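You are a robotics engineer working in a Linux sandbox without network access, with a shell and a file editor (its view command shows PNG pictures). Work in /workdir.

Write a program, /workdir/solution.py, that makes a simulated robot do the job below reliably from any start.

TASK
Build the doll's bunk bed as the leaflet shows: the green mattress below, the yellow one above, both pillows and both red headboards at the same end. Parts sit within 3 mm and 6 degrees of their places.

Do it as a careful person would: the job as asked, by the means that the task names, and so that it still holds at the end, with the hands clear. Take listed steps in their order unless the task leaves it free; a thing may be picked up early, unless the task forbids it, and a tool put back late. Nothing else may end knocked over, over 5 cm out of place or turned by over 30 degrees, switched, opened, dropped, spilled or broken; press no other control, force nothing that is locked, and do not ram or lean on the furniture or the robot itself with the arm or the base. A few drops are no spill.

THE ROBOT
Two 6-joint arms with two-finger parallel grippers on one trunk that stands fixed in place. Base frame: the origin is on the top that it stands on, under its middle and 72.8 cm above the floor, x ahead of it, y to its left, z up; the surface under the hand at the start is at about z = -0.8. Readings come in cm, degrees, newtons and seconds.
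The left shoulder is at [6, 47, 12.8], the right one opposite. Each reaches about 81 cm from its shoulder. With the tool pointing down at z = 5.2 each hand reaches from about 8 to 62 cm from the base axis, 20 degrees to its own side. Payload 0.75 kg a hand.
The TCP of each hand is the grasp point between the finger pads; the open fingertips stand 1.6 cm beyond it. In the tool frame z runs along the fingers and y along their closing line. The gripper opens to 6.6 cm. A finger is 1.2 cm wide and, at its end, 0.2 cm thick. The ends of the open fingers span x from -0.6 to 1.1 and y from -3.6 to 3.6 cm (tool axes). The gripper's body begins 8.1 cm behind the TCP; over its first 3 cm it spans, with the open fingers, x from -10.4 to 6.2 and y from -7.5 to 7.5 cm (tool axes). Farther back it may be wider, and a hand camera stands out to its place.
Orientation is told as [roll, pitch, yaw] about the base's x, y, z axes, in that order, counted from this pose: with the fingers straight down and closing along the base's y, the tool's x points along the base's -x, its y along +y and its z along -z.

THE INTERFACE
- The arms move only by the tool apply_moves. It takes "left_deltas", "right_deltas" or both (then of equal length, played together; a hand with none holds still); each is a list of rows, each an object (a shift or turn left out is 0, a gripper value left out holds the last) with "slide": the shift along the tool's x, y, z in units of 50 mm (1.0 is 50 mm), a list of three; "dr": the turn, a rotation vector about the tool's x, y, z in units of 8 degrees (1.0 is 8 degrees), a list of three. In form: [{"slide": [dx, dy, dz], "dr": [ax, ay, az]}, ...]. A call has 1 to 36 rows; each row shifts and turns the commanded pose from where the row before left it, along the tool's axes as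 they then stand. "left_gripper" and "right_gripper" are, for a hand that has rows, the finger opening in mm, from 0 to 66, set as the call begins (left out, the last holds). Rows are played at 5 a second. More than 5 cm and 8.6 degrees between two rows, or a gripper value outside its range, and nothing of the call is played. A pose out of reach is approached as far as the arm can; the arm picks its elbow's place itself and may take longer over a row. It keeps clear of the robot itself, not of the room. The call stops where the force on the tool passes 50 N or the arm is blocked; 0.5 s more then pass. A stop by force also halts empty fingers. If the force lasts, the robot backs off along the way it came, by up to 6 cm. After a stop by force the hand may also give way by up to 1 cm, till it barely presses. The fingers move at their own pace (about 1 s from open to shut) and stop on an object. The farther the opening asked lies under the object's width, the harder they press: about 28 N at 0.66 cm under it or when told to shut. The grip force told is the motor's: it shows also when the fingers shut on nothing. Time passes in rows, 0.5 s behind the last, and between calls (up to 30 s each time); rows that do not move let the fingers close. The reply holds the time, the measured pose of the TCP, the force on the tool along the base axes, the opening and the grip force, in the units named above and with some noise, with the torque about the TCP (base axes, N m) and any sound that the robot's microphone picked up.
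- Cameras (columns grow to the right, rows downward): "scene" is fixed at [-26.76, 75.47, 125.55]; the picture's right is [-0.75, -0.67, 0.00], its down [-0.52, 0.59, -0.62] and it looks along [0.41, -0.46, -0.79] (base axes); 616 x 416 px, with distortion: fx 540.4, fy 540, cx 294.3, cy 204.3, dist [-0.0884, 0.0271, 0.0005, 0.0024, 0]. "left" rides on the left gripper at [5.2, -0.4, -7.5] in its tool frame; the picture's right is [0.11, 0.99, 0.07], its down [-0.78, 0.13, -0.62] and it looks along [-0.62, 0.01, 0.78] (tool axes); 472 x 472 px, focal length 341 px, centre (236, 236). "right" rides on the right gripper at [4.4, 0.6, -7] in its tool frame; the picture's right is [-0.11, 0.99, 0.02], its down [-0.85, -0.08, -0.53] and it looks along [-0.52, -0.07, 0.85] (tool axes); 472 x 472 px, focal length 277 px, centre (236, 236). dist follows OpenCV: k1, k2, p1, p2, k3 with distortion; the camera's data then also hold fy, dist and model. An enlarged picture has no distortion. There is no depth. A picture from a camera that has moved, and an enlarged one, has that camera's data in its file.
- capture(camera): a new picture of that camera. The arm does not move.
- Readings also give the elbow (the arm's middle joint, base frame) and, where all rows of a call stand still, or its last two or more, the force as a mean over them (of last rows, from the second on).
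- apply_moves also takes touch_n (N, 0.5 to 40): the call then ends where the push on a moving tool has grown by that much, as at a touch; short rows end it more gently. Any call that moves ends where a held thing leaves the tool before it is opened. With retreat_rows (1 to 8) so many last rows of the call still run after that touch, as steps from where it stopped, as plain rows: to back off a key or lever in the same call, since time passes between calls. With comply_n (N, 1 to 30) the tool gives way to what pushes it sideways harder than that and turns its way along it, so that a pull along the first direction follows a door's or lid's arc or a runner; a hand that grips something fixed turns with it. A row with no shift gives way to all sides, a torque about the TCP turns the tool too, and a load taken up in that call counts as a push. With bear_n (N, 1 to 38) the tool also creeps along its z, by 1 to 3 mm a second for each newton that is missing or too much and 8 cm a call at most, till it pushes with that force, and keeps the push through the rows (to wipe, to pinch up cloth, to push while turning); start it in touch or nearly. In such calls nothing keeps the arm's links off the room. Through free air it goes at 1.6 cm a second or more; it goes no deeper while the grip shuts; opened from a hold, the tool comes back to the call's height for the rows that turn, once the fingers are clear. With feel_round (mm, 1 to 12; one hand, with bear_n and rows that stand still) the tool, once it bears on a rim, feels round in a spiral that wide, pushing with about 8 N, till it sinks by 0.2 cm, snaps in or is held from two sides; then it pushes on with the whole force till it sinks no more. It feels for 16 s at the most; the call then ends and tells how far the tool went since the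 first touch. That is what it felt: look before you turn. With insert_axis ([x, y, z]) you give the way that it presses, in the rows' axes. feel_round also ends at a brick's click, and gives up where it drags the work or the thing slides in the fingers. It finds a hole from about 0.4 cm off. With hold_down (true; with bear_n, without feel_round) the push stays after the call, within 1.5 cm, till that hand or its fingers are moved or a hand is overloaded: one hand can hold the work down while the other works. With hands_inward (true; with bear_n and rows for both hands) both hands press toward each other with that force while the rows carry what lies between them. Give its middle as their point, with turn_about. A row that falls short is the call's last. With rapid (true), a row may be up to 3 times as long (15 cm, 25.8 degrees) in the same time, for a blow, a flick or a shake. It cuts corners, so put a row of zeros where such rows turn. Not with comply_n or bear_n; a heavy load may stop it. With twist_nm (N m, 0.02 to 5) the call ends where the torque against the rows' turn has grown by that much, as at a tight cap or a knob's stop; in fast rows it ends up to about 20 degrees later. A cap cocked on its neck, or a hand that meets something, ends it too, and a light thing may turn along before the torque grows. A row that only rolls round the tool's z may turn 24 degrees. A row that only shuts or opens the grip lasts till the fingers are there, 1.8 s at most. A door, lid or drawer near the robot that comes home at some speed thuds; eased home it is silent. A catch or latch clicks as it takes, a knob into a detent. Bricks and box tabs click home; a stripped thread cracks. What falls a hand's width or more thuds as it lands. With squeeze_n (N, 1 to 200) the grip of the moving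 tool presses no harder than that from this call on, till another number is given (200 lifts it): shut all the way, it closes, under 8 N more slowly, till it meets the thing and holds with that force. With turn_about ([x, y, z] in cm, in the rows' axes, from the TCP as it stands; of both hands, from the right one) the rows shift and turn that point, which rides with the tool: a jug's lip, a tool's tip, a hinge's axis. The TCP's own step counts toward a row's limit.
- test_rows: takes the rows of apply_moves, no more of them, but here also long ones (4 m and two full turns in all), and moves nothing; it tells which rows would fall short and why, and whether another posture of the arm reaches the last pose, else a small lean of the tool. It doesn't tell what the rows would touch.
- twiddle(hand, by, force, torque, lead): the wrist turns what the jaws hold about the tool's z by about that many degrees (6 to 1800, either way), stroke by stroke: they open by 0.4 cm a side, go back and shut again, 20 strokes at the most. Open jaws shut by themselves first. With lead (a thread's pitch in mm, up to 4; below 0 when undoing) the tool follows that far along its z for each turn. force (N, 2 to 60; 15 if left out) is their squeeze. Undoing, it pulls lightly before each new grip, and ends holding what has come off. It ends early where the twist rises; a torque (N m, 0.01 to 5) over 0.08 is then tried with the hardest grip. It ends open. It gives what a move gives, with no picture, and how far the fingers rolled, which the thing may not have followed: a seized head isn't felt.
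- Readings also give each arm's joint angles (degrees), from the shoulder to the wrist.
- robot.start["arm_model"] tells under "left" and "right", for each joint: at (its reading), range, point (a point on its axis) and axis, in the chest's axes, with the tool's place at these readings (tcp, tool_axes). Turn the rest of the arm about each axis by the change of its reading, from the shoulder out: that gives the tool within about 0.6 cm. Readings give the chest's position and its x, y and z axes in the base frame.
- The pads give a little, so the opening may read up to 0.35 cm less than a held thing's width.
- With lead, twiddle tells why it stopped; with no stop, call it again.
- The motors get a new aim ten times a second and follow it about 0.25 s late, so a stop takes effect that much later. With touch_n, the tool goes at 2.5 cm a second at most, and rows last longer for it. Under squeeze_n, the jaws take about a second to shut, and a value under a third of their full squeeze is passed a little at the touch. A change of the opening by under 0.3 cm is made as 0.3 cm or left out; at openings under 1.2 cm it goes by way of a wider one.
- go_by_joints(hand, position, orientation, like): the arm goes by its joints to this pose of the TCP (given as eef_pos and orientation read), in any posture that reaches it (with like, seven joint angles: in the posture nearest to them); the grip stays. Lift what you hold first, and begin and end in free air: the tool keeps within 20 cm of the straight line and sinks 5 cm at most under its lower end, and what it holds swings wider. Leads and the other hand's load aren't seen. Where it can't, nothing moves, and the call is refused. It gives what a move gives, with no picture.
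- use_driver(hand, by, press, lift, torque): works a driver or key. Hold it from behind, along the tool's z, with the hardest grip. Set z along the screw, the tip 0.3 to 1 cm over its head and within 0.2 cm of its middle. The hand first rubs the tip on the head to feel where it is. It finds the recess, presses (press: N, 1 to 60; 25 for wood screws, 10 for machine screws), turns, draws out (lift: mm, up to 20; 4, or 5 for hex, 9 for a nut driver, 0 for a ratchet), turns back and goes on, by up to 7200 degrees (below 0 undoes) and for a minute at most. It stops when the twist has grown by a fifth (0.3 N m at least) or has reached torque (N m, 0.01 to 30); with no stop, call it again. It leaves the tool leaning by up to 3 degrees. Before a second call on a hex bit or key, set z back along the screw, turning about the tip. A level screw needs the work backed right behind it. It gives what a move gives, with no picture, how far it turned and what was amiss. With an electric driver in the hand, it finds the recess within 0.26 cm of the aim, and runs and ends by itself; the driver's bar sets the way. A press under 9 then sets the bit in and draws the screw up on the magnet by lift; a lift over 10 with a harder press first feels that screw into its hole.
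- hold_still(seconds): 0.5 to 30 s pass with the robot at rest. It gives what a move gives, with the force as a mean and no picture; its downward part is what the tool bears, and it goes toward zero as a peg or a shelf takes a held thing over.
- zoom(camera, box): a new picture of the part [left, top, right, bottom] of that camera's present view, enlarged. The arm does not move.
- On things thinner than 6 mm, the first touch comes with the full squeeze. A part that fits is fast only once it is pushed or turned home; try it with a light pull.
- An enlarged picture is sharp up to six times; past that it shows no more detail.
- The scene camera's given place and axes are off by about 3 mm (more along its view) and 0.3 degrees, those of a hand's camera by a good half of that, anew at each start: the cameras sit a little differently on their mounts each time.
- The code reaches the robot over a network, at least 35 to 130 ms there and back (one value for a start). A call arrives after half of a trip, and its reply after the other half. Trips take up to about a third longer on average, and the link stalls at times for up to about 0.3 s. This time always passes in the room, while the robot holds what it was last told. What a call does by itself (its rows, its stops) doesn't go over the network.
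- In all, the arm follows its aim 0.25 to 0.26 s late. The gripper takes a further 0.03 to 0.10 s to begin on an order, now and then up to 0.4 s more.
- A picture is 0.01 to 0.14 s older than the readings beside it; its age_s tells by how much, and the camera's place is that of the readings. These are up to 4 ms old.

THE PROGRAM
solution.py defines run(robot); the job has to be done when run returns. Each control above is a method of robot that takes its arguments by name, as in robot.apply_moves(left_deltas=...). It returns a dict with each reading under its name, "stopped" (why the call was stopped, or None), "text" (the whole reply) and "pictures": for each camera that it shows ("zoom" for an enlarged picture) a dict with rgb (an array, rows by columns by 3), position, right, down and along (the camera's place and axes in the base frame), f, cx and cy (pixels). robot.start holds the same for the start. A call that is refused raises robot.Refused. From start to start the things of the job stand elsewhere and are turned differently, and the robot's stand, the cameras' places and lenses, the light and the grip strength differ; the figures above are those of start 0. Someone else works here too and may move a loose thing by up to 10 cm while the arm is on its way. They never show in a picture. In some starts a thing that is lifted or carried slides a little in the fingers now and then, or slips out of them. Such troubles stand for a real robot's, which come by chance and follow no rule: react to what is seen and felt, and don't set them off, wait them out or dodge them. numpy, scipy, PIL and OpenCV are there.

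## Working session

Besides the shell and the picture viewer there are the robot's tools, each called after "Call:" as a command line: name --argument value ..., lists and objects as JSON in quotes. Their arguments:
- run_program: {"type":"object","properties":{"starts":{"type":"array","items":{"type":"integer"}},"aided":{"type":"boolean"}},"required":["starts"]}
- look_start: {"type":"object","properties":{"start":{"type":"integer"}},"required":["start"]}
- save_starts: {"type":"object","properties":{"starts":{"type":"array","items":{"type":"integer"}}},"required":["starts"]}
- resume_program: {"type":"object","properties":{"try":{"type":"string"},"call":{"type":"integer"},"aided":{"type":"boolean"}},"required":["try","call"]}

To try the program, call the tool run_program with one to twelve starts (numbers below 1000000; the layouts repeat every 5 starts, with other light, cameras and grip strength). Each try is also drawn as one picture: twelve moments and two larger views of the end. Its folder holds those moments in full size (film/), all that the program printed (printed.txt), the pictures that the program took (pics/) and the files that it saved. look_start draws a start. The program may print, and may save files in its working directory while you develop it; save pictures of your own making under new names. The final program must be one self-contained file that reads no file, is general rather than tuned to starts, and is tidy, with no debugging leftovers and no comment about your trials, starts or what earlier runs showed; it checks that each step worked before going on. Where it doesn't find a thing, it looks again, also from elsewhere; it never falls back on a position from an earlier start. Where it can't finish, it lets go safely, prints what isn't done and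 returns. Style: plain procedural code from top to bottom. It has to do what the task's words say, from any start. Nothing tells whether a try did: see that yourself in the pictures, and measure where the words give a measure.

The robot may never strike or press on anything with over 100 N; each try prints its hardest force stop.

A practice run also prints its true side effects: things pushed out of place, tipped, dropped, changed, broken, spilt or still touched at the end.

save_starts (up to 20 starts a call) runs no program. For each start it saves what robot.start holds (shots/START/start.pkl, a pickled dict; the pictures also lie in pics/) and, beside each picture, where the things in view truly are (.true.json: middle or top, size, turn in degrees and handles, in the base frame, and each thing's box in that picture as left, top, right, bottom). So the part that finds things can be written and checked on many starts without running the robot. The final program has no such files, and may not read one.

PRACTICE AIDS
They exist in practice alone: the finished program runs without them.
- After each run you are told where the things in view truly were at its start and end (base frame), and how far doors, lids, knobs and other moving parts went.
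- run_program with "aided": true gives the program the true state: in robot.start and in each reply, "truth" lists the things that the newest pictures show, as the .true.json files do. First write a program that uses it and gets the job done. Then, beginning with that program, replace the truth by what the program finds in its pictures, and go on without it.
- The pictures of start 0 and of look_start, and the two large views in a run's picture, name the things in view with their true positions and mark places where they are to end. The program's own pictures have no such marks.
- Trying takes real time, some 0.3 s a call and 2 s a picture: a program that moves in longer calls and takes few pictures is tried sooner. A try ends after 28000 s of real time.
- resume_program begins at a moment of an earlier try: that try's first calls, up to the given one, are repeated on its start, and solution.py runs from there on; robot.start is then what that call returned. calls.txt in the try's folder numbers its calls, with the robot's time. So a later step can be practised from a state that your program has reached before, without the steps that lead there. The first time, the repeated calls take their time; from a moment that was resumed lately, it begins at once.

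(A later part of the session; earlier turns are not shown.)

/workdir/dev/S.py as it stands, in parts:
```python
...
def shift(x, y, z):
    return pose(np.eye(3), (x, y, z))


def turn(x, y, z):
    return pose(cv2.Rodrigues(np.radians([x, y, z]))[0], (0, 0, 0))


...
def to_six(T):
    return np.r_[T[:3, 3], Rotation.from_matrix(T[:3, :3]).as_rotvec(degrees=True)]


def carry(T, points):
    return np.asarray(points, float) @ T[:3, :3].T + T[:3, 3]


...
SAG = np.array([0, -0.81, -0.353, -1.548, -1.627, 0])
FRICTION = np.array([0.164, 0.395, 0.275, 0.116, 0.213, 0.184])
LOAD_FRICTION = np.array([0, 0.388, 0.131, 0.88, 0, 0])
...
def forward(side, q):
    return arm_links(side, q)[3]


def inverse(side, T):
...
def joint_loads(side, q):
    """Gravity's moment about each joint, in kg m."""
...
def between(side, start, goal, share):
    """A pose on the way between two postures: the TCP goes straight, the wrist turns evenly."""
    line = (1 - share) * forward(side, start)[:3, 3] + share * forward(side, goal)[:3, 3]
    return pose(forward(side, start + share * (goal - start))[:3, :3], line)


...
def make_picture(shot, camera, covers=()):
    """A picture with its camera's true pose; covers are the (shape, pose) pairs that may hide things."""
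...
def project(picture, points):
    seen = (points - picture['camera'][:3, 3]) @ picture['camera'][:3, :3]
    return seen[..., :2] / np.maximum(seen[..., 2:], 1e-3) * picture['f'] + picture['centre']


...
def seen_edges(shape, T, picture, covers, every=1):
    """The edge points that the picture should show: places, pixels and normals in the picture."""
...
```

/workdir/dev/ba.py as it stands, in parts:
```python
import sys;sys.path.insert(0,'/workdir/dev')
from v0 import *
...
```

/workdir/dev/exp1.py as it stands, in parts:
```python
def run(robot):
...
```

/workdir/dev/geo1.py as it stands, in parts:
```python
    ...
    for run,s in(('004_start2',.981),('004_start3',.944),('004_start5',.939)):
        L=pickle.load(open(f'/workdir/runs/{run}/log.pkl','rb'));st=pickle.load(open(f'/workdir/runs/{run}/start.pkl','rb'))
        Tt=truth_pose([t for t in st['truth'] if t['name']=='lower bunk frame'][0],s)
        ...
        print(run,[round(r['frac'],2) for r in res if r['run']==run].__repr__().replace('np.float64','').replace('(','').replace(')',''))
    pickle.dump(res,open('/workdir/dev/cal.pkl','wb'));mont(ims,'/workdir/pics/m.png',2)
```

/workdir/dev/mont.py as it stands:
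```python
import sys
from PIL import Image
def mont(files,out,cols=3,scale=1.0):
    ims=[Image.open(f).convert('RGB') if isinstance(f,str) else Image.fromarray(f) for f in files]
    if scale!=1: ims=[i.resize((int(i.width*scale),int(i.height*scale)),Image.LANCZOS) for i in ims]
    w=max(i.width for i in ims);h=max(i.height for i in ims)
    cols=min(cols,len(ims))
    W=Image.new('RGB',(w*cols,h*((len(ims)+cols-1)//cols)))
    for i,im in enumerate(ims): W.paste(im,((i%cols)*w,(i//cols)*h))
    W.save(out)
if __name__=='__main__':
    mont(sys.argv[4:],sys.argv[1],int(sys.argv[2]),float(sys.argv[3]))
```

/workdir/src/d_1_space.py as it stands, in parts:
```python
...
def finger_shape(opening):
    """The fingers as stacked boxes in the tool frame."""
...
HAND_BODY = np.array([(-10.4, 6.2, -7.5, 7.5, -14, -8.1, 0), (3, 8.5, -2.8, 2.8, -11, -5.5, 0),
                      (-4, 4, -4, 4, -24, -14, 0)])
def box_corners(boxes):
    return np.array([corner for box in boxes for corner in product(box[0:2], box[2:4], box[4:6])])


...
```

```bash
cd /workdir; cut -c1-170 runs/009_start2/log.txt | head -64; grep cal runs/009_start1/log.txt | tail -1;  grep cal runs/009_start4/log.txt | tail -1; tail -12 runs/009_start4/log.txt
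cat > dev/dv.py <<'E'
import sys,os,pickle,time
sys.path.insert(0,'/workdir/dev')
_src=''.join(open('/workdir/src/'+f).read() for f in sorted(os.listdir('/workdir/src')) if f.endswith('.py'))
open('/tmp/S_clean.py','w').write(_src);exec(compile(_src,'/tmp/S_clean.py','exec'))
from mont import mont
np.set_printoptions(suppress=True,linewidth=200,precision=2)
def load(run): return pickle.load(open(f'/workdir/runs/{run}/log.pkl','rb'))
def getpic(L,i):
    e=L['pics'][i-1];p=make_picture(dict(rgb=cv2.imdecode(e['png'],1),f=e['f'],cx=e['cx'],cy=e['cy']),e['camera'],e['covers']);p['raw']=cv2.imdecode(e['png'],1);p['id']=i;return p
def dot(im,uv,c,r=12):
    for u,v in np.reshape(uv,(-1,2)): cv2.circle(im,(int(np.clip(u,-999,999)*16),int(np.clip(v,-999,999)*16)),r,c,-1,cv2.LINE_AA,4)
def drawbox(im,p,boxes,T,c=(0,255,0)):
    for b in boxes:
        P=carry(T,box_corners([b]))
        for i in range(8):
            for k in(1,2,4):
                if not i&k:
                    Q=np.linspace(P[i],P[i+k],20);Q=Q[carry(inv(p['camera']),Q)[:,2]>.5]
                    if len(Q)>1: cv2.polylines(im,[(project(p,Q)*16).astype(np.int32)],False,c,1,cv2.LINE_AA,4)
def draw(p,items,im=None,text=''):
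    im=p['raw'].copy() if im is None else im
    for (sh,T,*cv),c in zip(items,[(0,255,0),(255,0,255),(0,255,255),(255,255,0)]*9): dot(im,seen_edges(sh,T,p,cv[0] if cv else [])[1],c,10)
    cv2.putText(im,f"{p['id']} {text}",(3,14),0,.5,(0,0,0),3);cv2.putText(im,f"{p['id']} {text}",(3,14),0,.5,(255,255,255));return im
def show(run,ids,cols=3,scale=1,plain=False):
    L=load(run) if isinstance(run,str) else run;ims=[]
    for i in ids:
        p=getpic(L,i);last={}
        for f in L['pics'][i-1]['fits']: last[id(f['shape'])]=f
        im=p['raw'].copy()
        for f,c in zip(last.values(),[(0,255,0),(255,0,255),(0,255,255),(255,255,0)]*9):
            p['camera']=f['camera']
            if not plain: dot(im,seen_edges(f['shape'],f['T'],p,f['covers'])[1],c,10)
        ims.append(draw(p,[],im,' '.join(f"{f['score']:.2f}" for f in last.values())))
    mont(ims,'/workdir/pics/m.png',cols,scale)
if __name__=='__main__':
    show(sys.argv[1],[int(a) for a in sys.argv[4:]],int(sys.argv[2]),abs(float(sys.argv[3])),float(sys.argv[3])<0)
E
python3 dev/dv.py 009_start2 5 .6 $(seq 1 20)
```

```text
[2/0]     move l [24. 36. 28.] miss [ 0.07 -0.13 -0.09] [0.05 0.22 0.3 ] F [4.1, -3.9, 3.9] t 3.8
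[5/0]     move r [ 24. -36.  28.] miss [ 0.01 -0.03 -0.1 ] [-0.54  0.33 -0.1 ] F [3.7, 2.9, 2.2] t 7.3
[7/1]     move l [28.4  5.9 28.6] miss [-0.16  0.05 -0.21] [ 0.34 -0.21 -0.38] F [-6.3, 10.6, -7.7] t 11.0
[9/2] cal [0.] 0.9801 [25.16  2.42  3.5   0.    0.   86.5 ]
[16/2]     move l [20.6 17.2 23.8] miss [-0.03 -0.02  0.01] [ 0.12 -0.08  0.05] F [3.6, -4.2, 2.8] t 22.8
[17/3] cal [0.5 0.2] 0.9843 [26.55  2.43  3.54  0.    0.   91.21]
[20/3]     move l [25.2  3.2 30.1] miss [-0.    0.02 -0.05] [-0.09  0.26  0.15] F [-3.9, 11.9, -8.1] t 27.9
[21/3] cal [0.6 0.3 0.2] 0.9772 [26.74  2.17  3.65  0.    0.   91.49]
[24/3]     move l [29.1  9.6 21.2] miss [0.07 0.05 0.09] [-0.07 -0.03  0.02] F [6.3, -7.6, 2.6] t 31.7
[25/4] cal [0.7 0.3 0.2 0.2] 0.9864 [26.71  2.18  3.43  0.    0.   91.6 ]
[28/4]     move l [12.3 12.8 24.6] miss [-0.06 -0.07 -0.1 ] [0.03 0.25 0.05] F [-0.1, -6.1, 2.4] t 37.1
[29/5] cal [0.8 0.4 0.3 0.2 0.3] 0.9875 [26.57  2.36  3.53  0.    0.   91.51]
[36/5]     move l [27.7  6.4 22.9] miss [ 0.01 -0.02  0.02] [ 0.03 -0.06 -0.22] F [-5.1, 7.9, -4.9] t 48.6
[37/5] cal [0.8 0.4 0.4 0.3 0.3 0.3] 0.9912 [26.57  2.38  3.55  0.    0.   91.53]
[39/5]     move l [17.7 11.5 27.3] miss [-0.06 -0.02 -0.01] [-0.15 -0.02 -0.18] F [1.1, -6.1, 3.4] t 52.6
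[41/6] cal [0.8 0.6 0.3 0.5 0.5 0.5 0.4] 0.9887 [26.62  2.25  3.51  0.    0.   91.76]
[45/6]     move l [22.2 18.3 23.3] miss [-0.01 -0.02  0.05] [-0.09 -0.18  0.22] F [3.5, -4.4, 3.5] t 59.6
[46/7] cal [0.8 0.4 0.3 0.6 0.4 0.6 0.4 0.4] 0.99 [26.63  2.25  3.5   0.    0.   91.77]
[48/7]     move l [32.2 14.9 23.9] miss [-0.04  0.04  0.01] [0.19 0.02 0.28] F [-6.7, 3.8, -3.9] t 63.2
[50/8] cal [0.9 0.3 0.3 0.7 0.3 0.6 0.7 0.6 1.2] 0.9876 [26.63  2.31  3.56  0.    0.   91.81]
[52/8]     move l [22.1  2.2 30. ] miss [0.01 0.07 0.  ] [ 0.19 -0.12 -0.22] F [-3.7, 12.4, -8.8] t 67.3
[54/9] cal [0.9 0.4 0.3 0.7 0.4 0.7 0.6 0.6 1.3 0.7] 0.987 [26.63  2.34  3.55  0.    0.   91.81]
[60/9]     move l [24. 36. 28.] miss [-0.   -0.09  0.01] [-0.15  0.12 -0.14] F [4.5, -3.6, 3.8] t 77.2
[62/9]     move r [27.9 -6.  28.2] miss [-0.02  0.15  0.08] [ 0.06 -0.05  0.01] F [-5.5, -10.1, -6.1] t 80.8
[69/14] cal [0.9 0.5 0.3 0.6 0.4 0.7 0.7 0.7 1.2 0.8 8.5] 0.9855 [ 37.16   9.06   3.37   0.     0.   106.25]
[74/14]     move r [ 23.9 -10.5  38.7] miss [0.02 0.   0.05] [0.23 0.04 0.04] F [2.7, 6.5, 3.1] t 91.9
[76/14]     move r [ 38.2 -14.7  36.8] miss [0.   0.09 0.04] [-0.09 -0.38  0.31] F [-6.8, -4.5, -2.2] t 95.1
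[78/14]     move r [ 28.5 -17.7  34.8] miss [-0.01 -0.02  0.02] [-0.12  0.36 -0.01] F [5.9, 4.2, 1.0] t 98.3
[81/14]     move r [ 41.7 -14.   35.4] miss [-0.04 -0.07  0.07] [-0.04 -0.03 -0.31] F [-9.7, -6.0, -3.5] t 103.0
[83/15]     move r [28.9 -5.8 35.3] miss [ 0.04 -0.02  0.02] [-0.03  0.12 -0.19] F [5.3, 9.2, 2.7] t 106.1
[89/15]     move r [ 18.3 -11.3  32.3] miss [-0.06 -0.07 -0.03] [ 0.19 -0.3   0.26] F [0.7, 6.8, 1.9] t 116.9
[91/15]     move r [ 26.7 -10.5  39.3] miss [ 0.04 -0.    0.04] [0.16 0.03 0.11] F [-3.2, -5.7, -4.4] t 120.1
[93/15]     move r [30.9 -3.2 36.1] miss [ 0.04 -0.08 -0.04] [ 0.08 -0.03 -0.23] F [-3.8, -10.2, -4.8] t 123.1
[96/15]     move r [ 27.2 -16.8  35.5] miss [-0.02  0.01 -0.03] [-0.11 -0.17  0.01] F [2.9, 5.7, 1.6] t 127.5
[100/16]     move r [ 24. -36.  28.] miss [ 0.03  0.05 -0.05] [-0.01  0.21  0.27] F [0.7, 0.9, 1.6] t 134.9
[100/16] [14.51  0.29 -0.48  4.91 -0.5  -4.67  0.19 -0.06  0.05  0.15 -0.2   0.47 -0.03  0.    0.09  0.2  -0.11  0.11  0.05  0.01]
[100/16] [ -8.26 -10.48  -5.16   5.34  -2.13   9.95  -0.16  -0.    -0.06  -0.16   0.19   0.45  -0.14  -0.    -0.02   0.03  -0.17  -0.     0.     0.03]
[102/16]     move l [23.5 27.8 29.2] miss [-0.05  0.04 -0.01] [ 0.2   0.01 -0.03] F [-2.0, 4.0, -4.5] t 138.1
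[103/16]     move l [31.6 22.  30. ] miss [-0.05  0.06 -0.02] [-0.32  0.2   0.25] F [-4.1, 7.0, -6.5] t 140.3
[105/16]     move l [24. 36. 28.] miss [ 0.06 -0.05  0.03] [-0.04 -0.23  0.12] F [3.6, -4.6, 3.8] t 143.8
[107/16]     move r [ 23.  -27.8  29.1] miss [ 0.04 -0.03  0.04] [0.02 0.01 0.02] F [-4.1, -4.1, -3.6] t 147.0
[109/16]     move r [ 31.1 -22.   29.8] miss [0.01 0.01 0.06] [-0.1   0.08 -0.39] F [-2.7, -4.8, -1.4] t 149.2
[111/16]     move r [ 24. -36.  28.] miss [-0.   -0.02 -0.01] [ 0.06 -0.01 -0.  ] F [3.4, 3.3, 1.1] t 152.6
[113/16]     move r [ 18.1 -12.5  39.1] miss [ 0.07  0.04 -0.22] [-0.22  0.04  0.04] F [0.0, 0.4, 3.5] t 156.4
[116/16]     move l [27. 12. 22.] miss [-0.06  0.04 -0.05] [ 0.17 -0.15 -0.37] F [-2.4, 7.9, -4.8] t 162.3
[119/16]     move l [27. 12. 22.] miss [-0.08 -0.04 -0.02] [-0.04  0.15  0.06] F [2.2, -8.8, 3.2] t 166.3
[124/16]     move l [27. 12. 22.] miss [ 0.17 -0.05  0.16] [-0.33 -0.48 -0.06] F [0.8, -2.7, 0.2] t 173.0
[127/16]     move l [27. 12. 22.] miss [-0.07  0.07 -0.12] [0.21 0.47 0.11] F [0.8, 0.4, 2.2] t 177.0
[135/16]     move l [27. 12. 22.] miss [ 0.09 -0.13  0.43] [-0.31 -0.63  0.19] F [-0.9, 1.5, -4.3] t 188.1
[137/16]     move l [27. 12. 18.] miss [ 0.02  0.12 -0.18] [ 0.3   0.34 -0.05] F [-0.3, -1.7, 4.1] t 191.1
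[138/16]     move l [27. 12. 18.] miss [-0.05 -0.05 -0.04] [-0.11 -0.19  0.02] F [0.6, -2.6, -1.7] t 192.4
[139/16]     move l [27.1 12.  16.8] miss [-0.09  0.08 -0.15] [ 0.02  0.18 -0.16] F [-0.6, -0.6, 2.7] t 194.2
[140/16]     move l [26.9 12.  15.6] miss [0.02 0.02 0.13] [-0.07 -0.04  0.18] F [1.9, -1.2, 3.2] t 196.0
[142/16]     move l [27.1 12.1 14.4] miss [ 0.01 -0.01 -0.13] [ 0.12  0.06 -0.01] F [-0.4, 0.6, 1.7] t 197.9
[144/16]     move l [26.9 11.9 18. ] miss [ 0.09  0.02 -0.02] [0.03 0.05 0.15] F [0.5, 0.8, -5.1] t 201.1
[145/16]     move l [26.9 12.  16.8] miss [-0.1   0.01 -0.01] [ 0.15  0.01 -0.23] F [1.9, -3.0, 3.0] t 202.9
[146/16]     move l [26.8 12.  15.6] miss [-0.08 -0.1   0.15] [ 0.04  0.3  -0.09] F [1.1, -1.5, 3.7] t 204.6
[147/16]     move l [26.9 11.9 14.4] miss [0.1  0.04 0.01] [-0.04 -0.2  -0.02] F [-0.6, -1.7, 3.2] t 206.6
[149/16]     move l [26.9 12.  18. ] miss [-0.01  0.09 -0.09] [-0.14 -0.1   0.21] F [-1.3, 0.7, -4.6] t 209.6
[150/16]     move l [27.  12.1 16.8] miss [-0.06 -0.05  0.05] [0.12 0.1  0.08] F [-0.3, -1.4, 4.3] t 211.3
[151/16]     move l [27.  12.1 15.6] miss [ 0.14 -0.02  0.05] [ 0.16  0.03 -0.11] F [0.2, -2.0, 3.7] t 213.3
[152/16]     move l [26.9 12.  14.4] miss [-0.02 -0.02 -0.02] [-0.17 -0.13  0.06] F [1.6, -1.3, 3.5] t 215.2
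[154/16]     move l [27.1 12.  18. ] miss [-0.03  0.06 -0.06] [-0.   -0.16  0.13] F [0.2, 0.4, -3.8] t 218.4
[155/16]     move l [26.9 11.9 16.8] miss [-0.    0.    0.03] [ 0.12  0.1  -0.02] F [0.9, -0.7, 4.0] t 220.2
[106/22] cal [0.8 1.  0.3 0.5 0.7 0.7 0.5 0.5 0.7 0.3 0.8 0.9 0.4 0.5 0.5 0.4 0.4 0.7 0.7 0.5] 0.9612 [24.29 -1.03  3.24  0.    0.   85.54]
[103/22] cal [0.5 0.1 0.2 0.3 0.4 0.5 0.4 0.3 0.3 0.7 0.9 0.4 0.3 0.5 0.7 0.2 0.5 0.7 0.4 1.2] 0.9601 [25.66  3.11  3.2   0.    0.   89.76]
[164/23]     move l [27.1 12.  18. ] miss [ 0.05 -0.   -0.03] [-0.08 -0.08  0.32] F [0.0, -0.5, -3.6] t 223.5
[166/23]     move l [26.9 11.9 16.8] miss [0.01 0.02 0.04] [-0.17 -0.1  -0.19] F [1.3, -1.5, 2.3] t 225.3
[167/23]     move l [27.  12.  15.6] miss [0.04 0.08 0.  ] [ 0.19  0.07 -0.09] F [1.0, -0.3, 3.4] t 227.3
[168/23]     move l [26.9 12.  14.4] miss [-0.05 -0.   -0.06] [0.15 0.08 0.1 ] F [1.8, -1.0, 2.6] t 229.2
[170/23]     move l [27.  12.1 18. ] miss [ 0.02 -0.05 -0.01] [-0.13  0.33  0.12] F [-0.3, -1.0, -4.3] t 232.4
[171/23]     move l [27.  12.  16.8] miss [0.07 0.12 0.08] [ 0.02 -0.03  0.02] F [0.8, -0.7, 3.3] t 234.4
[173/23]     move l [26.9 12.  15.6] miss [-0.08 -0.18  0.  ] [-0.07 -0.15 -0.1 ] F [1.5, -0.3, 2.9] t 236.4
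[174/23]     move l [27.1 12.1 14.4] miss [-0.13 -0.04  0.09] [-0.06 -0.12 -0.3 ] F [0.3, -1.0, 3.7] t 238.3
[176/23]     move l [26.9 12.2 18. ] miss [ 0.02  0.12 -0.15] [ 0.12  0.   -0.09] F [-0.2, -0.2, -3.8] t 241.3
[177/23]     move l [27.1 12.1 16.8] miss [ 0.02 -0.02  0.15] [-0.17  0.22 -0.08] F [0.9, -0.3, 3.8] t 243.1
[178/23]     move l [27.  12.  15.6] miss [ 0.01  0.08 -0.24] [ 0.21 -0.03  0.09] F [1.8, -0.7, 2.9] t 245.1
[180/23]     move l [27.1 12.2 14.4] miss [ 0.02 -0.07  0.1 ] [ 0.07 -0.18 -0.09] F [0.9, -0.2, 2.7] t 246.8
```

View /workdir/pics/m.png

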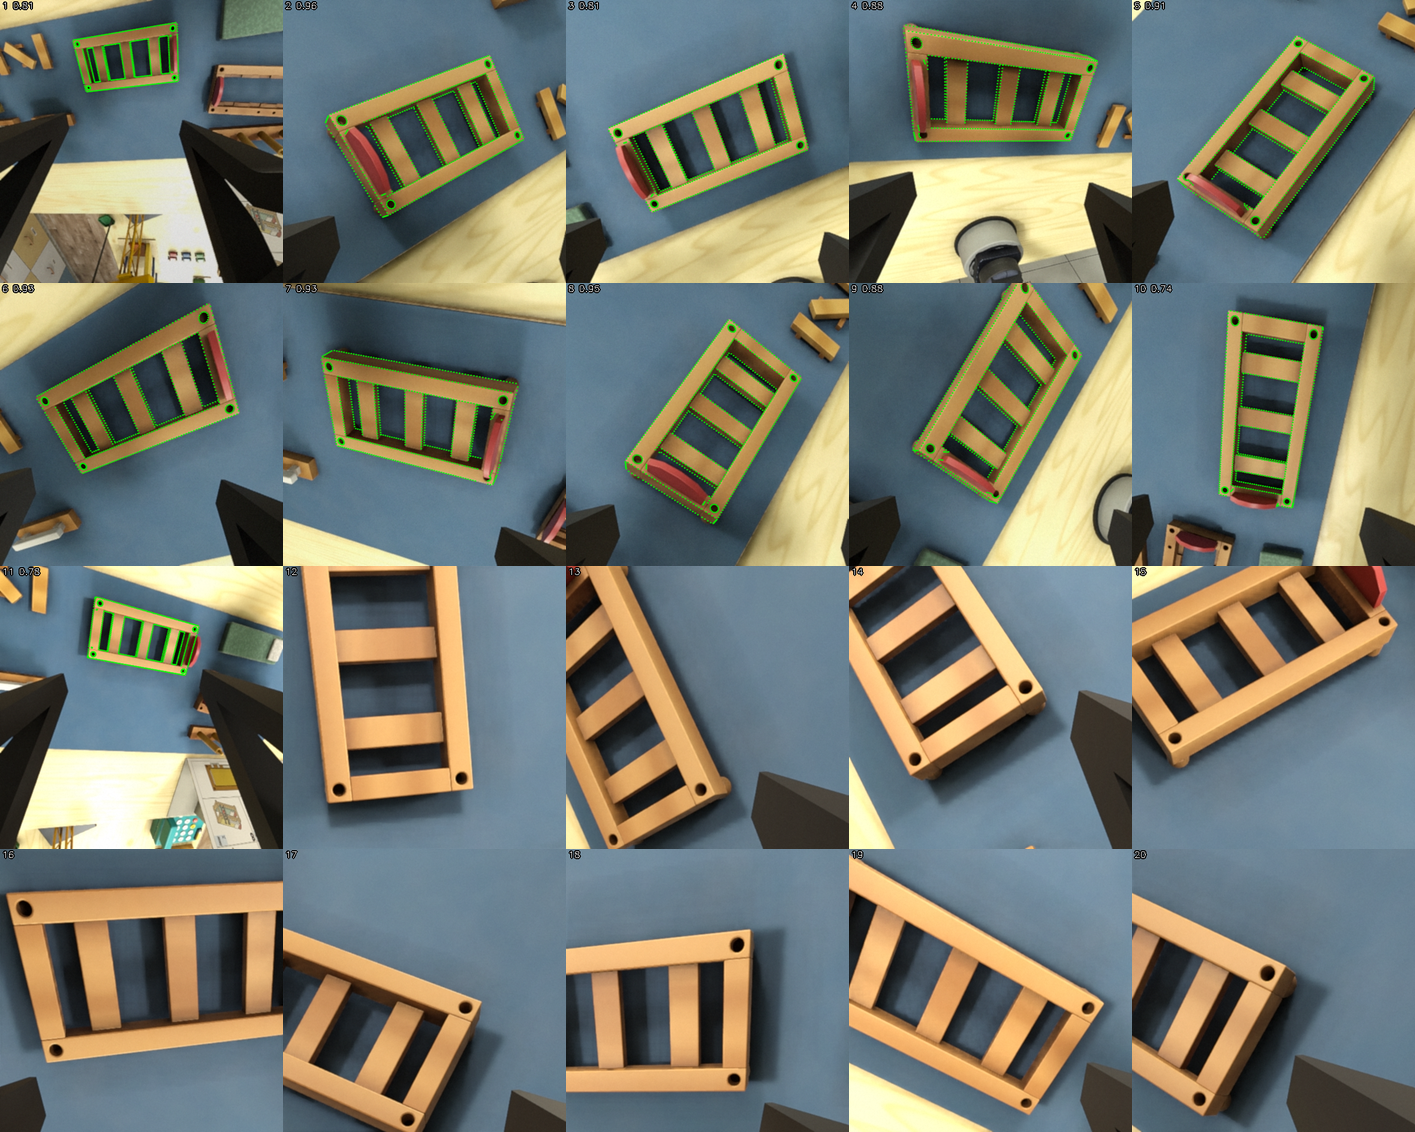

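```bash
cd /workdir; head -c 1200 runs/009_start4/calls.txt; echo; tail -2 runs/009_start4/calls.txt | cut -c1-900; cat > dev/t1.py <<'E'
from dv import *
L=load('009_start4');ims=[]
for e in L['extra']:
    if e[0] in('hand','own'):
        p=getpic(L,e[1]);im=(255*(p['raw']/255.)**.55).astype(np.uint8);drawbox(im,p,finger_shape(e[3])['boxes'],e[2])
        if e[0]=='hand': drawbox(im,p,HAND_BODY,e[2],(255,0,0))
        ims.append(im)
mont([ims[i] for i in(0,4,2,6,7,5,9,10,12)],'../pics/m.png',3)
E
cd dev; python3 t1.py
```

```text
1 3.6 s apply_moves
2 7.3 s apply_moves
3 11.0 s apply_moves
4 11.1 s capture
5 20.7 s apply_moves
6 22.6 s apply_moves
7 22.7 s zoom
8 27.5 s apply_moves
9 27.5 s zoom
10 32.0 s apply_moves
11 32.1 s zoom
12 40.6 s apply_moves
13 42.6 s apply_moves
14 42.7 s zoom
15 46.2 s apply_moves
16 46.2 s zoom
17 52.4 s apply_moves
18 52.4 s zoom
19 57.8 s apply_moves
20 57.8 s zoom
21 61.2 s apply_moves
22 61.2 s zoom
23 66.9 s apply_moves
24 67.0 s zoom
25 75.6 s apply_moves
26 79.2 s apply_moves
27 79.2 s capture
28 89.6 s apply_moves
29 89.7 s zoom
30 93.9 s apply_moves
31 94.0 s zoom
32 99.9 s apply_moves
33 100.0 s zoom
34 104.2 s apply_moves
35 104.2 s zoom
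36 107.9 s apply_moves
37 108.2 s zoom
38 114.1 s apply_moves
39 114.1 s zoom
40 120.1 s apply_moves
41 120.2 s zoom
42 124.2 s apply_moves
43 124.3 s zoom
44 129.8 s apply_moves
45 129.8 s zoom
46 138.9 s apply_moves
47 139.8 s apply_moves
48 142.9 s apply_moves
49 143.0 s capture
50 145.2 s apply_moves
51 145.3 s capture
52 148.7 s apply_moves
53 151.8 s apply_moves
54 151.9 s capture
55 154.1 s apply_moves
56 154.1 s capture
57 157.5 s apply_moves
58 161.1 s apply_moves
59 162.9 s apply_moves
60 167.1 s apply_moves
61 167.1 s zo
108 245.1 s apply_moves
109 246.8 s apply_moves
```

View /workdir/pics/m.png

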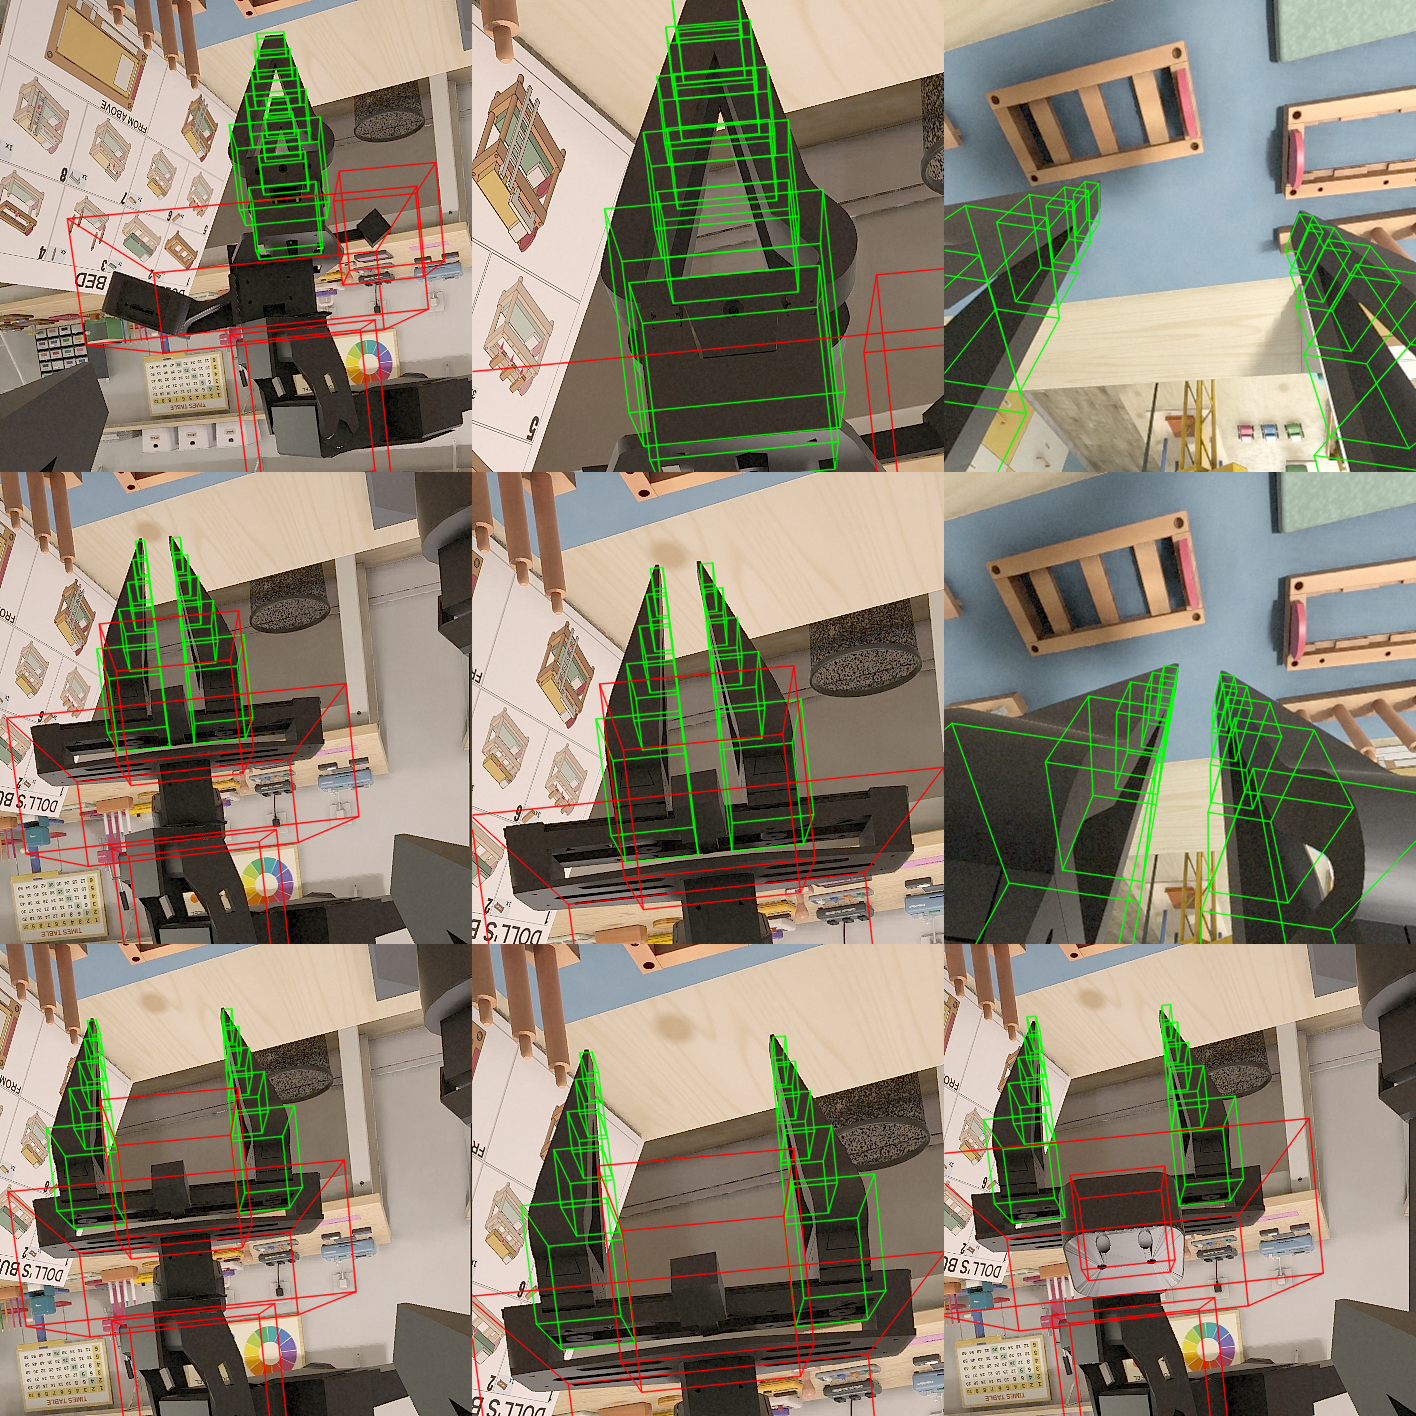

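```bash
cd /workdir/dev; cat > t2.py <<'E'
import dv
from dv import *
for run in('009_start4','009_start1'):
    L=load(run);M=[m for m in L['moves'] if m['side']=='left'];E=np.eye(4);side='left';out=[]
    for m in M:
        start,goal=m['q0'],m['goal'];pace=m['k'].get('pace',2.5)
        way = norm(forward(side, goal)[:3, 3] - forward(side, start)[:3, 3]);count = int(1.5 * max(way / pace, np.abs(goal - start).max() / 7.5)) + 2;last=start
        for t in np.arange(1, count + 1) / count:
            q = inverse(side, between(side, start, goal, t * t * (3 - 2 * t)))
            loads, sense = joint_loads(side, q), np.clip((q - last) * count ** 2 / 0.05, -1, 1);lead=SAG * loads + sense * (FRICTION + LOAD_FRICTION * np.abs(loads));led=q+lead;last=q
        pure=E@forward(side,led)
        est=forward(side,m['q']+lead)
        out.append((count,sense,goal-start,m['q']+lead-inverse(side,pure),np.r_[est[:3,3]-pure[:3,3],to_six(est@inv(pure))[3:]],m['q']-goal))
        E=pure@inv(forward(side,led+.7*(m['q']-last)))
    for o in out[(0 if run[-1]=='4' else -24):]: print('%2d'%o[0],''.join('+' if s>.9 else '-' if s<-.9 else '0' for s in o[1]),*(' '.join('%5.2f'%x for x in v)+' |' for v in (np.clip(o[2],-9,9),o[3],o[4])))
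E
python3 t2.py
```

```text
13 +-+-++  9.00 -9.00  9.00 -0.06  6.47  9.00 | -0.23  0.41 -0.02 -0.04  0.02 -0.14 |  0.04 -0.14 -0.14  0.18  0.37 -0.10 |
13 -+--+- -9.00  9.00 -9.00 -9.00  1.76 -9.00 |  0.03  0.55 -0.57 -0.13  0.40 -0.14 |  0.06 -0.10 -0.14  0.27  0.31  0.01 |
41 --++-+ -2.55 -9.00  9.00  1.58 -9.00  9.00 |  0.01  0.21  0.30  0.10 -0.25 -0.14 |  0.05  0.02 -0.30  0.26  0.15  0.18 |
16 -+-++- -3.03  9.00 -9.00  5.51  9.00 -9.00 |  0.10  0.10  0.30  0.18 -0.24 -0.04 |  0.14  0.04 -0.24  0.23 -0.06  0.21 |
15 --++-- -9.00 -9.00  9.00  9.00 -9.00 -9.00 |  0.15  0.29  0.17 -0.34 -0.21 -0.05 | -0.01 -0.00 -0.34  0.38  0.29  0.11 |
26 ++--+-  9.00  9.00 -9.00 -9.00  9.00 -9.00 | -0.08  0.08  0.22  0.21 -0.01  0.19 | -0.05  0.01 -0.20  0.22  0.06 -0.20 |
10 --++-- -9.00 -9.00  9.00  9.00 -9.00 -1.03 |  0.03  0.42  0.17 -0.20 -0.08  0.11 | -0.02 -0.07 -0.42  0.41  0.35 -0.08 |
23 --++-- -9.00 -9.00  9.00  9.00 -9.00 -9.00 |  0.11  0.01  0.32 -0.30 -0.22  0.10 | -0.03  0.04 -0.22  0.11  0.26  0.00 |
13 ++--+-  9.00  9.00 -9.00 -9.00  9.00 -5.42 | -0.10  0.27  0.14  0.15  0.00  0.09 | -0.03 -0.02 -0.29  0.33  0.21 -0.19 |
 9 --++-- -9.00 -9.00  9.00  4.92 -9.00 -0.42 |  0.31  0.55 -0.04 -0.20  0.15  0.35 |  0.16 -0.01 -0.27  0.37  0.34  0.01 |
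20 -+-++- -9.00  9.00 -9.00  9.00  9.00 -6.69 |  0.23 -0.37  1.11 -0.34 -0.63  0.19 |  0.06  0.06 -0.24  0.00  0.31 -0.10 |
34 +-+-++  9.00 -9.00  9.00 -2.67 -7.60  9.00 |  0.16  0.23  0.18  0.05  0.05  0.01 |  0.04  0.06 -0.17  0.28  0.37  0.16 |
10 -+--+- -1.55  8.73 -7.45 -9.00  1.12 -9.00 | -0.04  0.10  0.15  0.23  0.12  0.06 | -0.01  0.07 -0.15  0.38  0.16 -0.10 |
 6 -+-++- -9.00  9.00 -9.00  9.00  0.62 -7.74 |  0.10  0.30 -0.05  0.11  0.17 -0.08 |  0.10  0.04 -0.16  0.36  0.24  0.20 |
12 +-++++  9.00 -9.00  9.00  0.18 -2.23  9.00 | -0.09  0.16  0.38  0.19 -0.41 -0.27 |  0.09 -0.02 -0.26  0.23  0.05  0.24 |
16 -+-++- -9.00  9.00 -9.00  0.20 -9.00 -9.00 |  0.16  0.13  0.28  0.02 -0.03  0.21 |  0.07  0.11 -0.24  0.32  0.17 -0.05 |
 2 ++-+--  0.03  0.14 -0.04  0.03 -0.20 -0.22 |  0.19  0.27 -0.02 -0.07  0.12  0.21 |  0.10  0.04 -0.18  0.27  0.25 -0.03 |
20 --++-- -0.03 -0.16  0.34  0.11 -0.21 -9.00 | -0.07 -0.16  0.85  0.11 -0.62  0.09 | -0.06  0.07 -0.33  0.11 -0.06 -0.13 |
 2 ++--++  0.26  0.41 -0.79 -0.16  0.67  0.11 |  0.09 -0.03  0.51 -0.11 -0.37  0.34 | -0.00  0.05 -0.24  0.02  0.15 -0.23 |
37 -0++-+ -0.08 -0.00  0.10  0.18 -0.05  9.00 |  0.01 -0.19  0.78  0.11 -0.47  0.24 | -0.02  0.13 -0.28  0.15 -0.04 -0.21 |
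10 -++--- -0.01  0.60  6.89 -0.06 -7.39 -9.00 |  0.02 -0.03  0.68  0.02 -0.42  0.21 | -0.05  0.12 -0.33  0.20  0.09 -0.18 |
 2 +0-+0+  0.02 -0.01 -0.10  0.04  0.00  0.04 |  0.10 -0.00  0.73 -0.01 -0.42  0.38 | -0.01  0.15 -0.38  0.25  0.15 -0.26 |
 4 0+++--  0.01  0.26  1.82  0.04 -2.20 -0.08 |  0.20  0.01  0.59 -0.07 -0.41  0.35 |  0.04  0.15 -0.31  0.11  0.15 -0.12 |
 5 -+++-- -0.24  0.24  2.10  0.08 -2.25 -0.14 |  0.17 -0.20  0.81 -0.04 -0.42  0.05 | -0.03  0.25 -0.28  0.14  0.13  0.15 |
 5 +++0-+  0.26  0.79  1.36 -0.01 -2.12  0.56 |  0.21 -0.04  0.61 -0.06 -0.37  0.18 |  0.03  0.20 -0.28  0.14  0.14  0.05 |
11 ---0+- -0.45 -1.09 -5.47  0.01  6.55 -0.45 |  0.18  0.14  0.48 -0.07 -0.12  0.21 |  0.03  0.16 -0.35  0.39  0.31 -0.02 |
 4 +-+0-+  0.13 -0.17  2.40  0.01 -2.54  0.06 |  0.16 -0.04  0.55 -0.08 -0.39  0.47 |  0.03  0.12 -0.26  0.05  0.10 -0.29 |
 5 -+++-- -0.20  0.39  1.94  0.02 -2.03 -0.50 |  0.19  0.11  0.45 -0.13 -0.17  0.22 |  0.01  0.16 -0.30  0.25  0.30  0.00 |
 4 ++++-+  0.06  0.57  1.51  0.07 -2.26  0.25 |  0.28  0.13  0.23 -0.19  0.16  0.37 |  0.03  0.20 -0.21  0.33  0.43 -0.06 |
10 0--++0  0.01 -1.22 -5.14  0.08  6.16  0.02 |  0.26  0.25  0.25  0.16 -0.08  0.27 |  0.19  0.15 -0.31  0.43  0.06 -0.02 |
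 4 +++--+  0.23  0.06  2.09 -0.34 -2.10  0.29 |  0.03  0.11  0.59  0.09 -0.37  0.26 | -0.01  0.13 -0.39  0.31  0.09 -0.22 |
 4 +++0-0  0.19  0.40  1.59 -0.01 -1.89 -0.01 |  0.05  0.09  0.65  0.08 -0.50  0.22 | -0.01  0.13 -0.40  0.25  0.06 -0.16 |
 4 -++0-- -0.08  0.64  1.36  0.01 -1.89 -0.10 | -0.04  0.10  0.44  0.08 -0.19  0.01 | -0.07  0.11 -0.30  0.34  0.12 -0.06 |
10 +--0++  0.28 -0.96 -5.49 -0.00  6.37  0.39 |  0.02  0.06  0.60  0.11 -0.43 -0.20 |  0.01  0.09 -0.36  0.25  0.04  0.24 |
 4 -++--0 -0.31  0.33  1.81 -0.03 -2.03  0.01 |  0.04 -0.07  0.69  0.09 -0.56  0.10 | -0.00  0.12 -0.31  0.09 -0.05 -0.05 |
 5 +++0--  0.10  0.40  1.86  0.00 -2.05 -0.10 |  0.12  0.04  0.56  0.13 -0.29  0.19 |  0.03  0.19 -0.32  0.32  0.04 -0.09 |
 5 -++--- -0.18  0.45  1.72 -0.04 -2.37 -0.26 |  0.02  0.13  0.56  0.13 -0.27 -0.03 | -0.03  0.17 -0.38  0.43  0.11  0.04 |
11 +--0++  0.22 -1.31 -5.31 -0.01  6.44  0.33 |  0.19  0.19  0.42 -0.23 -0.19  0.11 |  0.01  0.09 -0.36  0.24  0.41  0.11 |
 5 -+++-- -0.13  0.24  1.98  0.35 -2.27 -0.05 |  0.30  0.02  0.51 -0.09 -0.12  0.22 |  0.06  0.24 -0.28  0.30  0.28  0.10 |
 5 -++--- -0.30  0.54  1.75 -0.03 -2.29 -0.28 | -0.03  0.19  0.32 -0.01 -0.24 -0.02 | -0.05  0.03 -0.30  0.23  0.15 -0.00 |
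 5 +++--+  0.58  0.23  2.03 -0.10 -2.12  0.49 | -0.18 -0.01  0.43  0.04 -0.22  0.10 | -0.16  0.05 -0.21  0.19  0.06 -0.28 |
10 ----+- -0.03 -1.21 -5.14 -0.07  6.47 -0.31 | -0.02 -0.06  0.82  0.07 -0.42  0.26 | -0.08  0.16 -0.39  0.32  0.09 -0.27 |
 4 +++--+  0.17  0.76  0.99 -0.06 -1.85  0.08 |  0.10 -0.04  0.43 -0.21 -0.13  0.47 | -0.08  0.12 -0.19  0.10  0.30 -0.33 |
 5 -+++-- -0.35  0.49  1.94  0.28 -2.39 -0.48 |  0.06  0.06  0.85  0.00 -0.47  0.28 | -0.07  0.21 -0.48  0.37  0.22 -0.20 |
 4 +++--+  0.31  0.14  1.68 -0.14 -1.99  0.43 | -0.06  0.11  0.44  0.16 -0.19  0.25 | -0.06  0.12 -0.31  0.38  0.05 -0.33 |
 3 -+++-- -0.05  0.37  0.40  0.16 -0.14 -0.31 | -0.23 -0.34  1.34  0.25 -0.73 -0.21 | -0.23  0.23 -0.45  0.35 -0.09 -0.09 |
 5 +++--+  0.20  0.69  1.47 -0.29 -1.63  0.13 | -0.11 -0.31  1.16  0.13 -0.66 -0.09 | -0.17  0.22 -0.38  0.22 -0.02 -0.07 |
 5 -+++-- -0.21  0.32  2.05  0.03 -2.14 -0.21 | -0.05 -0.16  0.97  0.04 -0.35 -0.01 | -0.17  0.26 -0.38  0.42  0.20 -0.06 |
 5 ++++-+  0.16  0.46  1.75  0.11 -2.40  0.15 | -0.05 -0.06  0.81 -0.04 -0.25 -0.21 | -0.19  0.22 -0.37  0.40  0.28  0.16 |
10 ---++- -0.38 -1.09 -5.42  0.12  6.41 -0.24 | -0.17  0.16  0.26  0.07  0.31 -0.02 | -0.17  0.11 -0.26  0.67  0.30 -0.14 |
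 5 +-+---  0.20 -0.20  2.82 -0.08 -2.87 -0.04 | -0.14  0.09  0.71 -0.02 -0.16 -0.05 | -0.20  0.13 -0.44  0.54  0.35 -0.09 |
 4 -+++-- -0.23  0.23  1.71  0.07 -1.94 -0.23 | -0.08 -0.06  0.66 -0.02 -0.17 -0.10 | -0.17  0.17 -0.30  0.36  0.23  0.02 |
 5 +++0-+  0.02  0.80  1.42  0.01 -2.00  0.14 | -0.07 -0.16  1.06 -0.01 -0.62 -0.29 | -0.18  0.21 -0.43  0.22  0.14  0.20 |
11 +--0++  0.12 -1.00 -5.78 -0.00  6.99  0.31 | -0.14 -0.19  1.01 -0.07 -0.38 -0.25 | -0.24  0.17 -0.40  0.33  0.29  0.09 |
 5 ++++-+  0.26  0.17  2.08  0.07 -2.34  0.23 | -0.18 -0.02  0.56 -0.07 -0.27 -0.37 | -0.20  0.04 -0.28  0.19  0.19  0.19 |
 5 0++0-+  0.01  0.14  2.36  0.01 -2.37  0.10 | -0.12 -0.12  0.97 -0.07 -0.37  0.01 | -0.25  0.21 -0.41  0.38  0.30 -0.13 |
 4 -++0-- -0.20  0.66  1.23 -0.00 -2.05 -0.48 | -0.10 -0.15  0.93 -0.11 -0.38  0.13 | -0.25  0.20 -0.37  0.30  0.30 -0.23 |
10 +--++-  0.17 -0.89 -5.71  0.04  6.62 -0.06 | -0.12 -0.36  1.26  0.17 -0.68 -0.46 | -0.16  0.23 -0.41  0.25 -0.03  0.30 |
 5 -++--+ -0.26  0.47  1.58 -0.27 -1.87  0.26 | -0.38 -0.25  1.03  0.05 -0.31 -0.33 | -0.39  0.17 -0.35  0.42  0.19 -0.06 |
 5 ++++-+  0.38  0.22  2.11  0.03 -2.52  0.15 | -0.30  0.03  0.66  0.10 -0.32 -0.23 | -0.24  0.05 -0.36  0.36  0.10 -0.10 |
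 5 -++--- -0.10  0.21  2.05 -0.04 -2.22 -0.18 | -0.33 -0.15  0.94  0.07 -0.32 -0.20 | -0.34  0.17 -0.37  0.43  0.17 -0.16 |
11 +--+++  0.22 -1.07 -5.51  0.02  6.49  0.08 | -0.11 -0.02  0.70  0.24 -0.12  0.03 | -0.11  0.19 -0.36  0.61  0.08 -0.16 |
 5 -++--- -0.20  0.22  2.02 -0.15 -2.36 -0.21 | -0.09 -0.26  0.86  0.08 -0.19  0.06 | -0.18  0.25 -0.26  0.40  0.14 -0.17 |
 5 -+++-- -0.23  0.58  1.71  0.10 -2.18 -0.24 | -0.18 -0.28  0.98  0.00 -0.45 -0.14 | -0.26  0.19 -0.30  0.21  0.13 -0.06 |
 5 ++++-+  0.35  0.44  1.71  0.11 -1.96  0.46 | -0.14 -0.49  1.41 -0.05 -0.81 -0.39 | -0.30  0.27 -0.37  0.05  0.10  0.22 |
11 ---+++ -0.22 -1.11 -5.57  0.10  6.88  0.05 | -0.14 -0.50  1.24  0.08 -0.64 -0.08 | -0.22  0.23 -0.30  0.12 -0.02 -0.10 |
 5 +++--+  0.24  0.66  1.49 -0.10 -2.08  0.03 | -0.25 -0.06  0.79  0.17 -0.27 -0.04 | -0.23  0.14 -0.36  0.48  0.08 -0.25 |
 4 -++--- -0.10  0.06  2.14 -0.13 -2.53 -0.30 | -0.08  0.06  0.55 -0.07 -0.02  0.02 | -0.18  0.15 -0.33  0.47  0.35 -0.09 |
 5 ++++-+  0.16 -0.01  2.40  0.21 -2.62  0.22 |  0.20 -0.34  1.05  0.03 -0.36 -0.02 | -0.06  0.40 -0.30  0.32  0.16  0.20 |
```

Call:
save_starts --starts '[20,21,22,23,24,25,26,27,28,29,30,31,32,33,34,35,36,37,38,39]'

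```text
shots/20: start.pkl, pics/000_scene.true.json, pics/000_right.true.json, pics/000_left.true.json
shots/21: start.pkl, pics/000_scene.true.json, pics/000_right.true.json, pics/000_left.true.json
shots/22: start.pkl, pics/000_scene.true.json, pics/000_right.true.json, pics/000_left.true.json
shots/23: start.pkl, pics/000_scene.true.json, pics/000_right.true.json, pics/000_left.true.json
shots/24: start.pkl, pics/000_scene.true.json, pics/000_right.true.json, pics/000_left.true.json
shots/25: start.pkl, pics/000_scene.true.json, pics/000_right.true.json, pics/000_left.true.json
shots/26: start.pkl, pics/000_scene.true.json, pics/000_right.true.json, pics/000_left.true.json
shots/27: start.pkl, pics/000_scene.true.json, pics/000_right.true.json, pics/000_left.true.json
shots/28: start.pkl, pics/000_scene.true.json, pics/000_right.true.json, pics/000_left.true.json
shots/29: start.pkl, pics/000_scene.true.json, pics/000_right.true.json, pics/000_left.true.json
shots/30: start.pkl, pics/000_scene.true.json, pics/000_right.true.json, pics/000_left.true.json
shots/31: start.pkl, pics/000_scene.true.json, pics/000_right.true.json, pics/000_left.true.json
shots/32: start.pkl, pics/000_scene.true.json, pics/000_right.true.json, pics/000_left.true.json
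shots/33: start.pkl, pics/000_scene.true.json, pics/000_right.true.json, pics/000_left.true.json
shots/34: start.pkl, pics/000_scene.true.json, pics/000_right.true.json, pics/000_left.true.json
shots/35: start.pkl, pics/000_scene.true.json, pics/000_right.true.json, pics/000_left.true.json
shots/36: start.pkl, pics/000_scene.true.json, pics/000_right.true.json, pics/000_left.true.json
shots/37: start.pkl, pics/000_scene.true.json, pics/000_right.true.json, pics/000_left.true.json
shots/38: start.pkl, pics/000_scene.true.json, pics/000_right.true.json, pics/000_left.true.json
shots/39: start.pkl, pics/000_scene.true.json, pics/000_right.true.json, pics/000_left.true.json
```

```bash
cd /workdir/dev; cat > t3.py <<'E'
from dv import *
import json,glob
R={}
for i in range(40):
    th={}
    for f in glob.glob(f'../shots/{i}/pics/*.true.json'):
        for t in json.load(open(f))['things']: th[(t['name'],tuple(t['centre']))]=t
    b=[t for t in th.values() if t['name']=='blue work board'][0];B=shift(*b['centre'][:2],b['foot_top_z'][0])@turn(0,0,b['yaw']+90);s=b['size'][0]/80
    for t in th.values():
        if 'size' in t: R.setdefault(t['name'],[]).append(np.r_[carry(inv(B),t['centre'])/s,(t['yaw']-b['yaw']+45)%360-45,t['tilt'],np.array(t['size'])/s,i,s])
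for k,v in R.items():
    v=np.array(v)
    if len(v)<15: continue
    print(k,len(v),'\n  min',v.min(0),'\n  max',v.max(0),'\n  yaws',sorted(set((v[:,3]/5).round().astype(int).tolist())) if k!='bed post' else '')
ims=[]
for run in('009_start1','009_start4'):
    L=load(run);ims+=[getpic(L,e[1])['raw'][:300] for e in L['extra'] if e[0]=='survey']
mont(ims,'../pics/m.png',4,.75)
E
python3 t3.py
```

```text
bed post 160 
  min [  9.17  17.37   6.07 -41.     0.     1.35   1.32   9.57   0.     0.94] 
  max [  9.71  29.61   6.15 288.     0.     1.45   1.38   9.64  39.     0.98] 
  yaws 
upper bunk frame 40 
  min [ -0.23  22.25   3.28 -10.     0.    17.79   8.76   4.77   0.     0.94] 
  max [  2.23  25.38   3.36 186.     0.    17.83   8.84   4.79  39.     0.98] 
  yaws [-2, 34, 35, 36, 37]
bed slat 120 
  min [-12.59 -27.08   2.01   0.     0.     1.76   5.86   0.82   0.     0.94] 
  max [-10.84 -16.5    2.08 229.     0.     1.83   5.93   0.85  39.     0.98] 
  yaws [0, 1, 2, 6, 35, 36, 46]
green mattress 40 
  min [-11.72  23.42   2.23   0.     0.    14.56   5.7    2.65   0.     0.94] 
  max [-11.41  23.54   2.29   0.     0.    14.62   5.75   2.7   39.     0.98] 
  yaws [0]
yellow mattress 40 
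  min [ -7.72 -35.07   2.23  90.     0.    14.56   5.7    2.65   0.     0.94] 
  max [ -7.23 -34.96   2.29  90.     0.    14.62   5.75   2.7   39.     0.98] 
  yaws [18]
guard rail 40 
  min [  2.86 -20.12   3.28 180.     0.     7.98   0.95   3.95   0.     0.94] 
  max [  3.16 -19.92   3.36 181.     0.     8.05   1.04   4.05  39.     0.98] 
  yaws [36]
bunk ladder 40 
  min [  3.72 -32.59   8.31   0.     2.     3.67   1.8   14.3    0.     0.94] 
  max [  4.21 -32.44   8.43   0.     4.     3.75   1.87  14.38  39.     0.98] 
  yaws [0]
lower bunk frame 40 
  min [-7.59 -0.04  3.92  0.    0.   17.79  8.76  5.97  0.    0.94] 
  max [-7.44  0.03  3.97  0.    0.   17.83  8.84  6.04 39.    0.98] 
  yaws [0]
blue work board 40 
  min [ 0.   -0.    1.49  0.    0.   80.   32.    3.06  0.    0.94] 
  max [ 0.    0.    1.59  0.    0.   80.   32.06  3.12 39.    0.98] 
  yaws [0]
leaflet 39 
  min [27.28 39.24 13.55  0.    0.   42.8  19.67 27.01  0.    0.94] 
  max [28.54 41.16 14.17  0.    0.   44.74 20.56 28.23 39.    0.98] 
  yaws [0]
```

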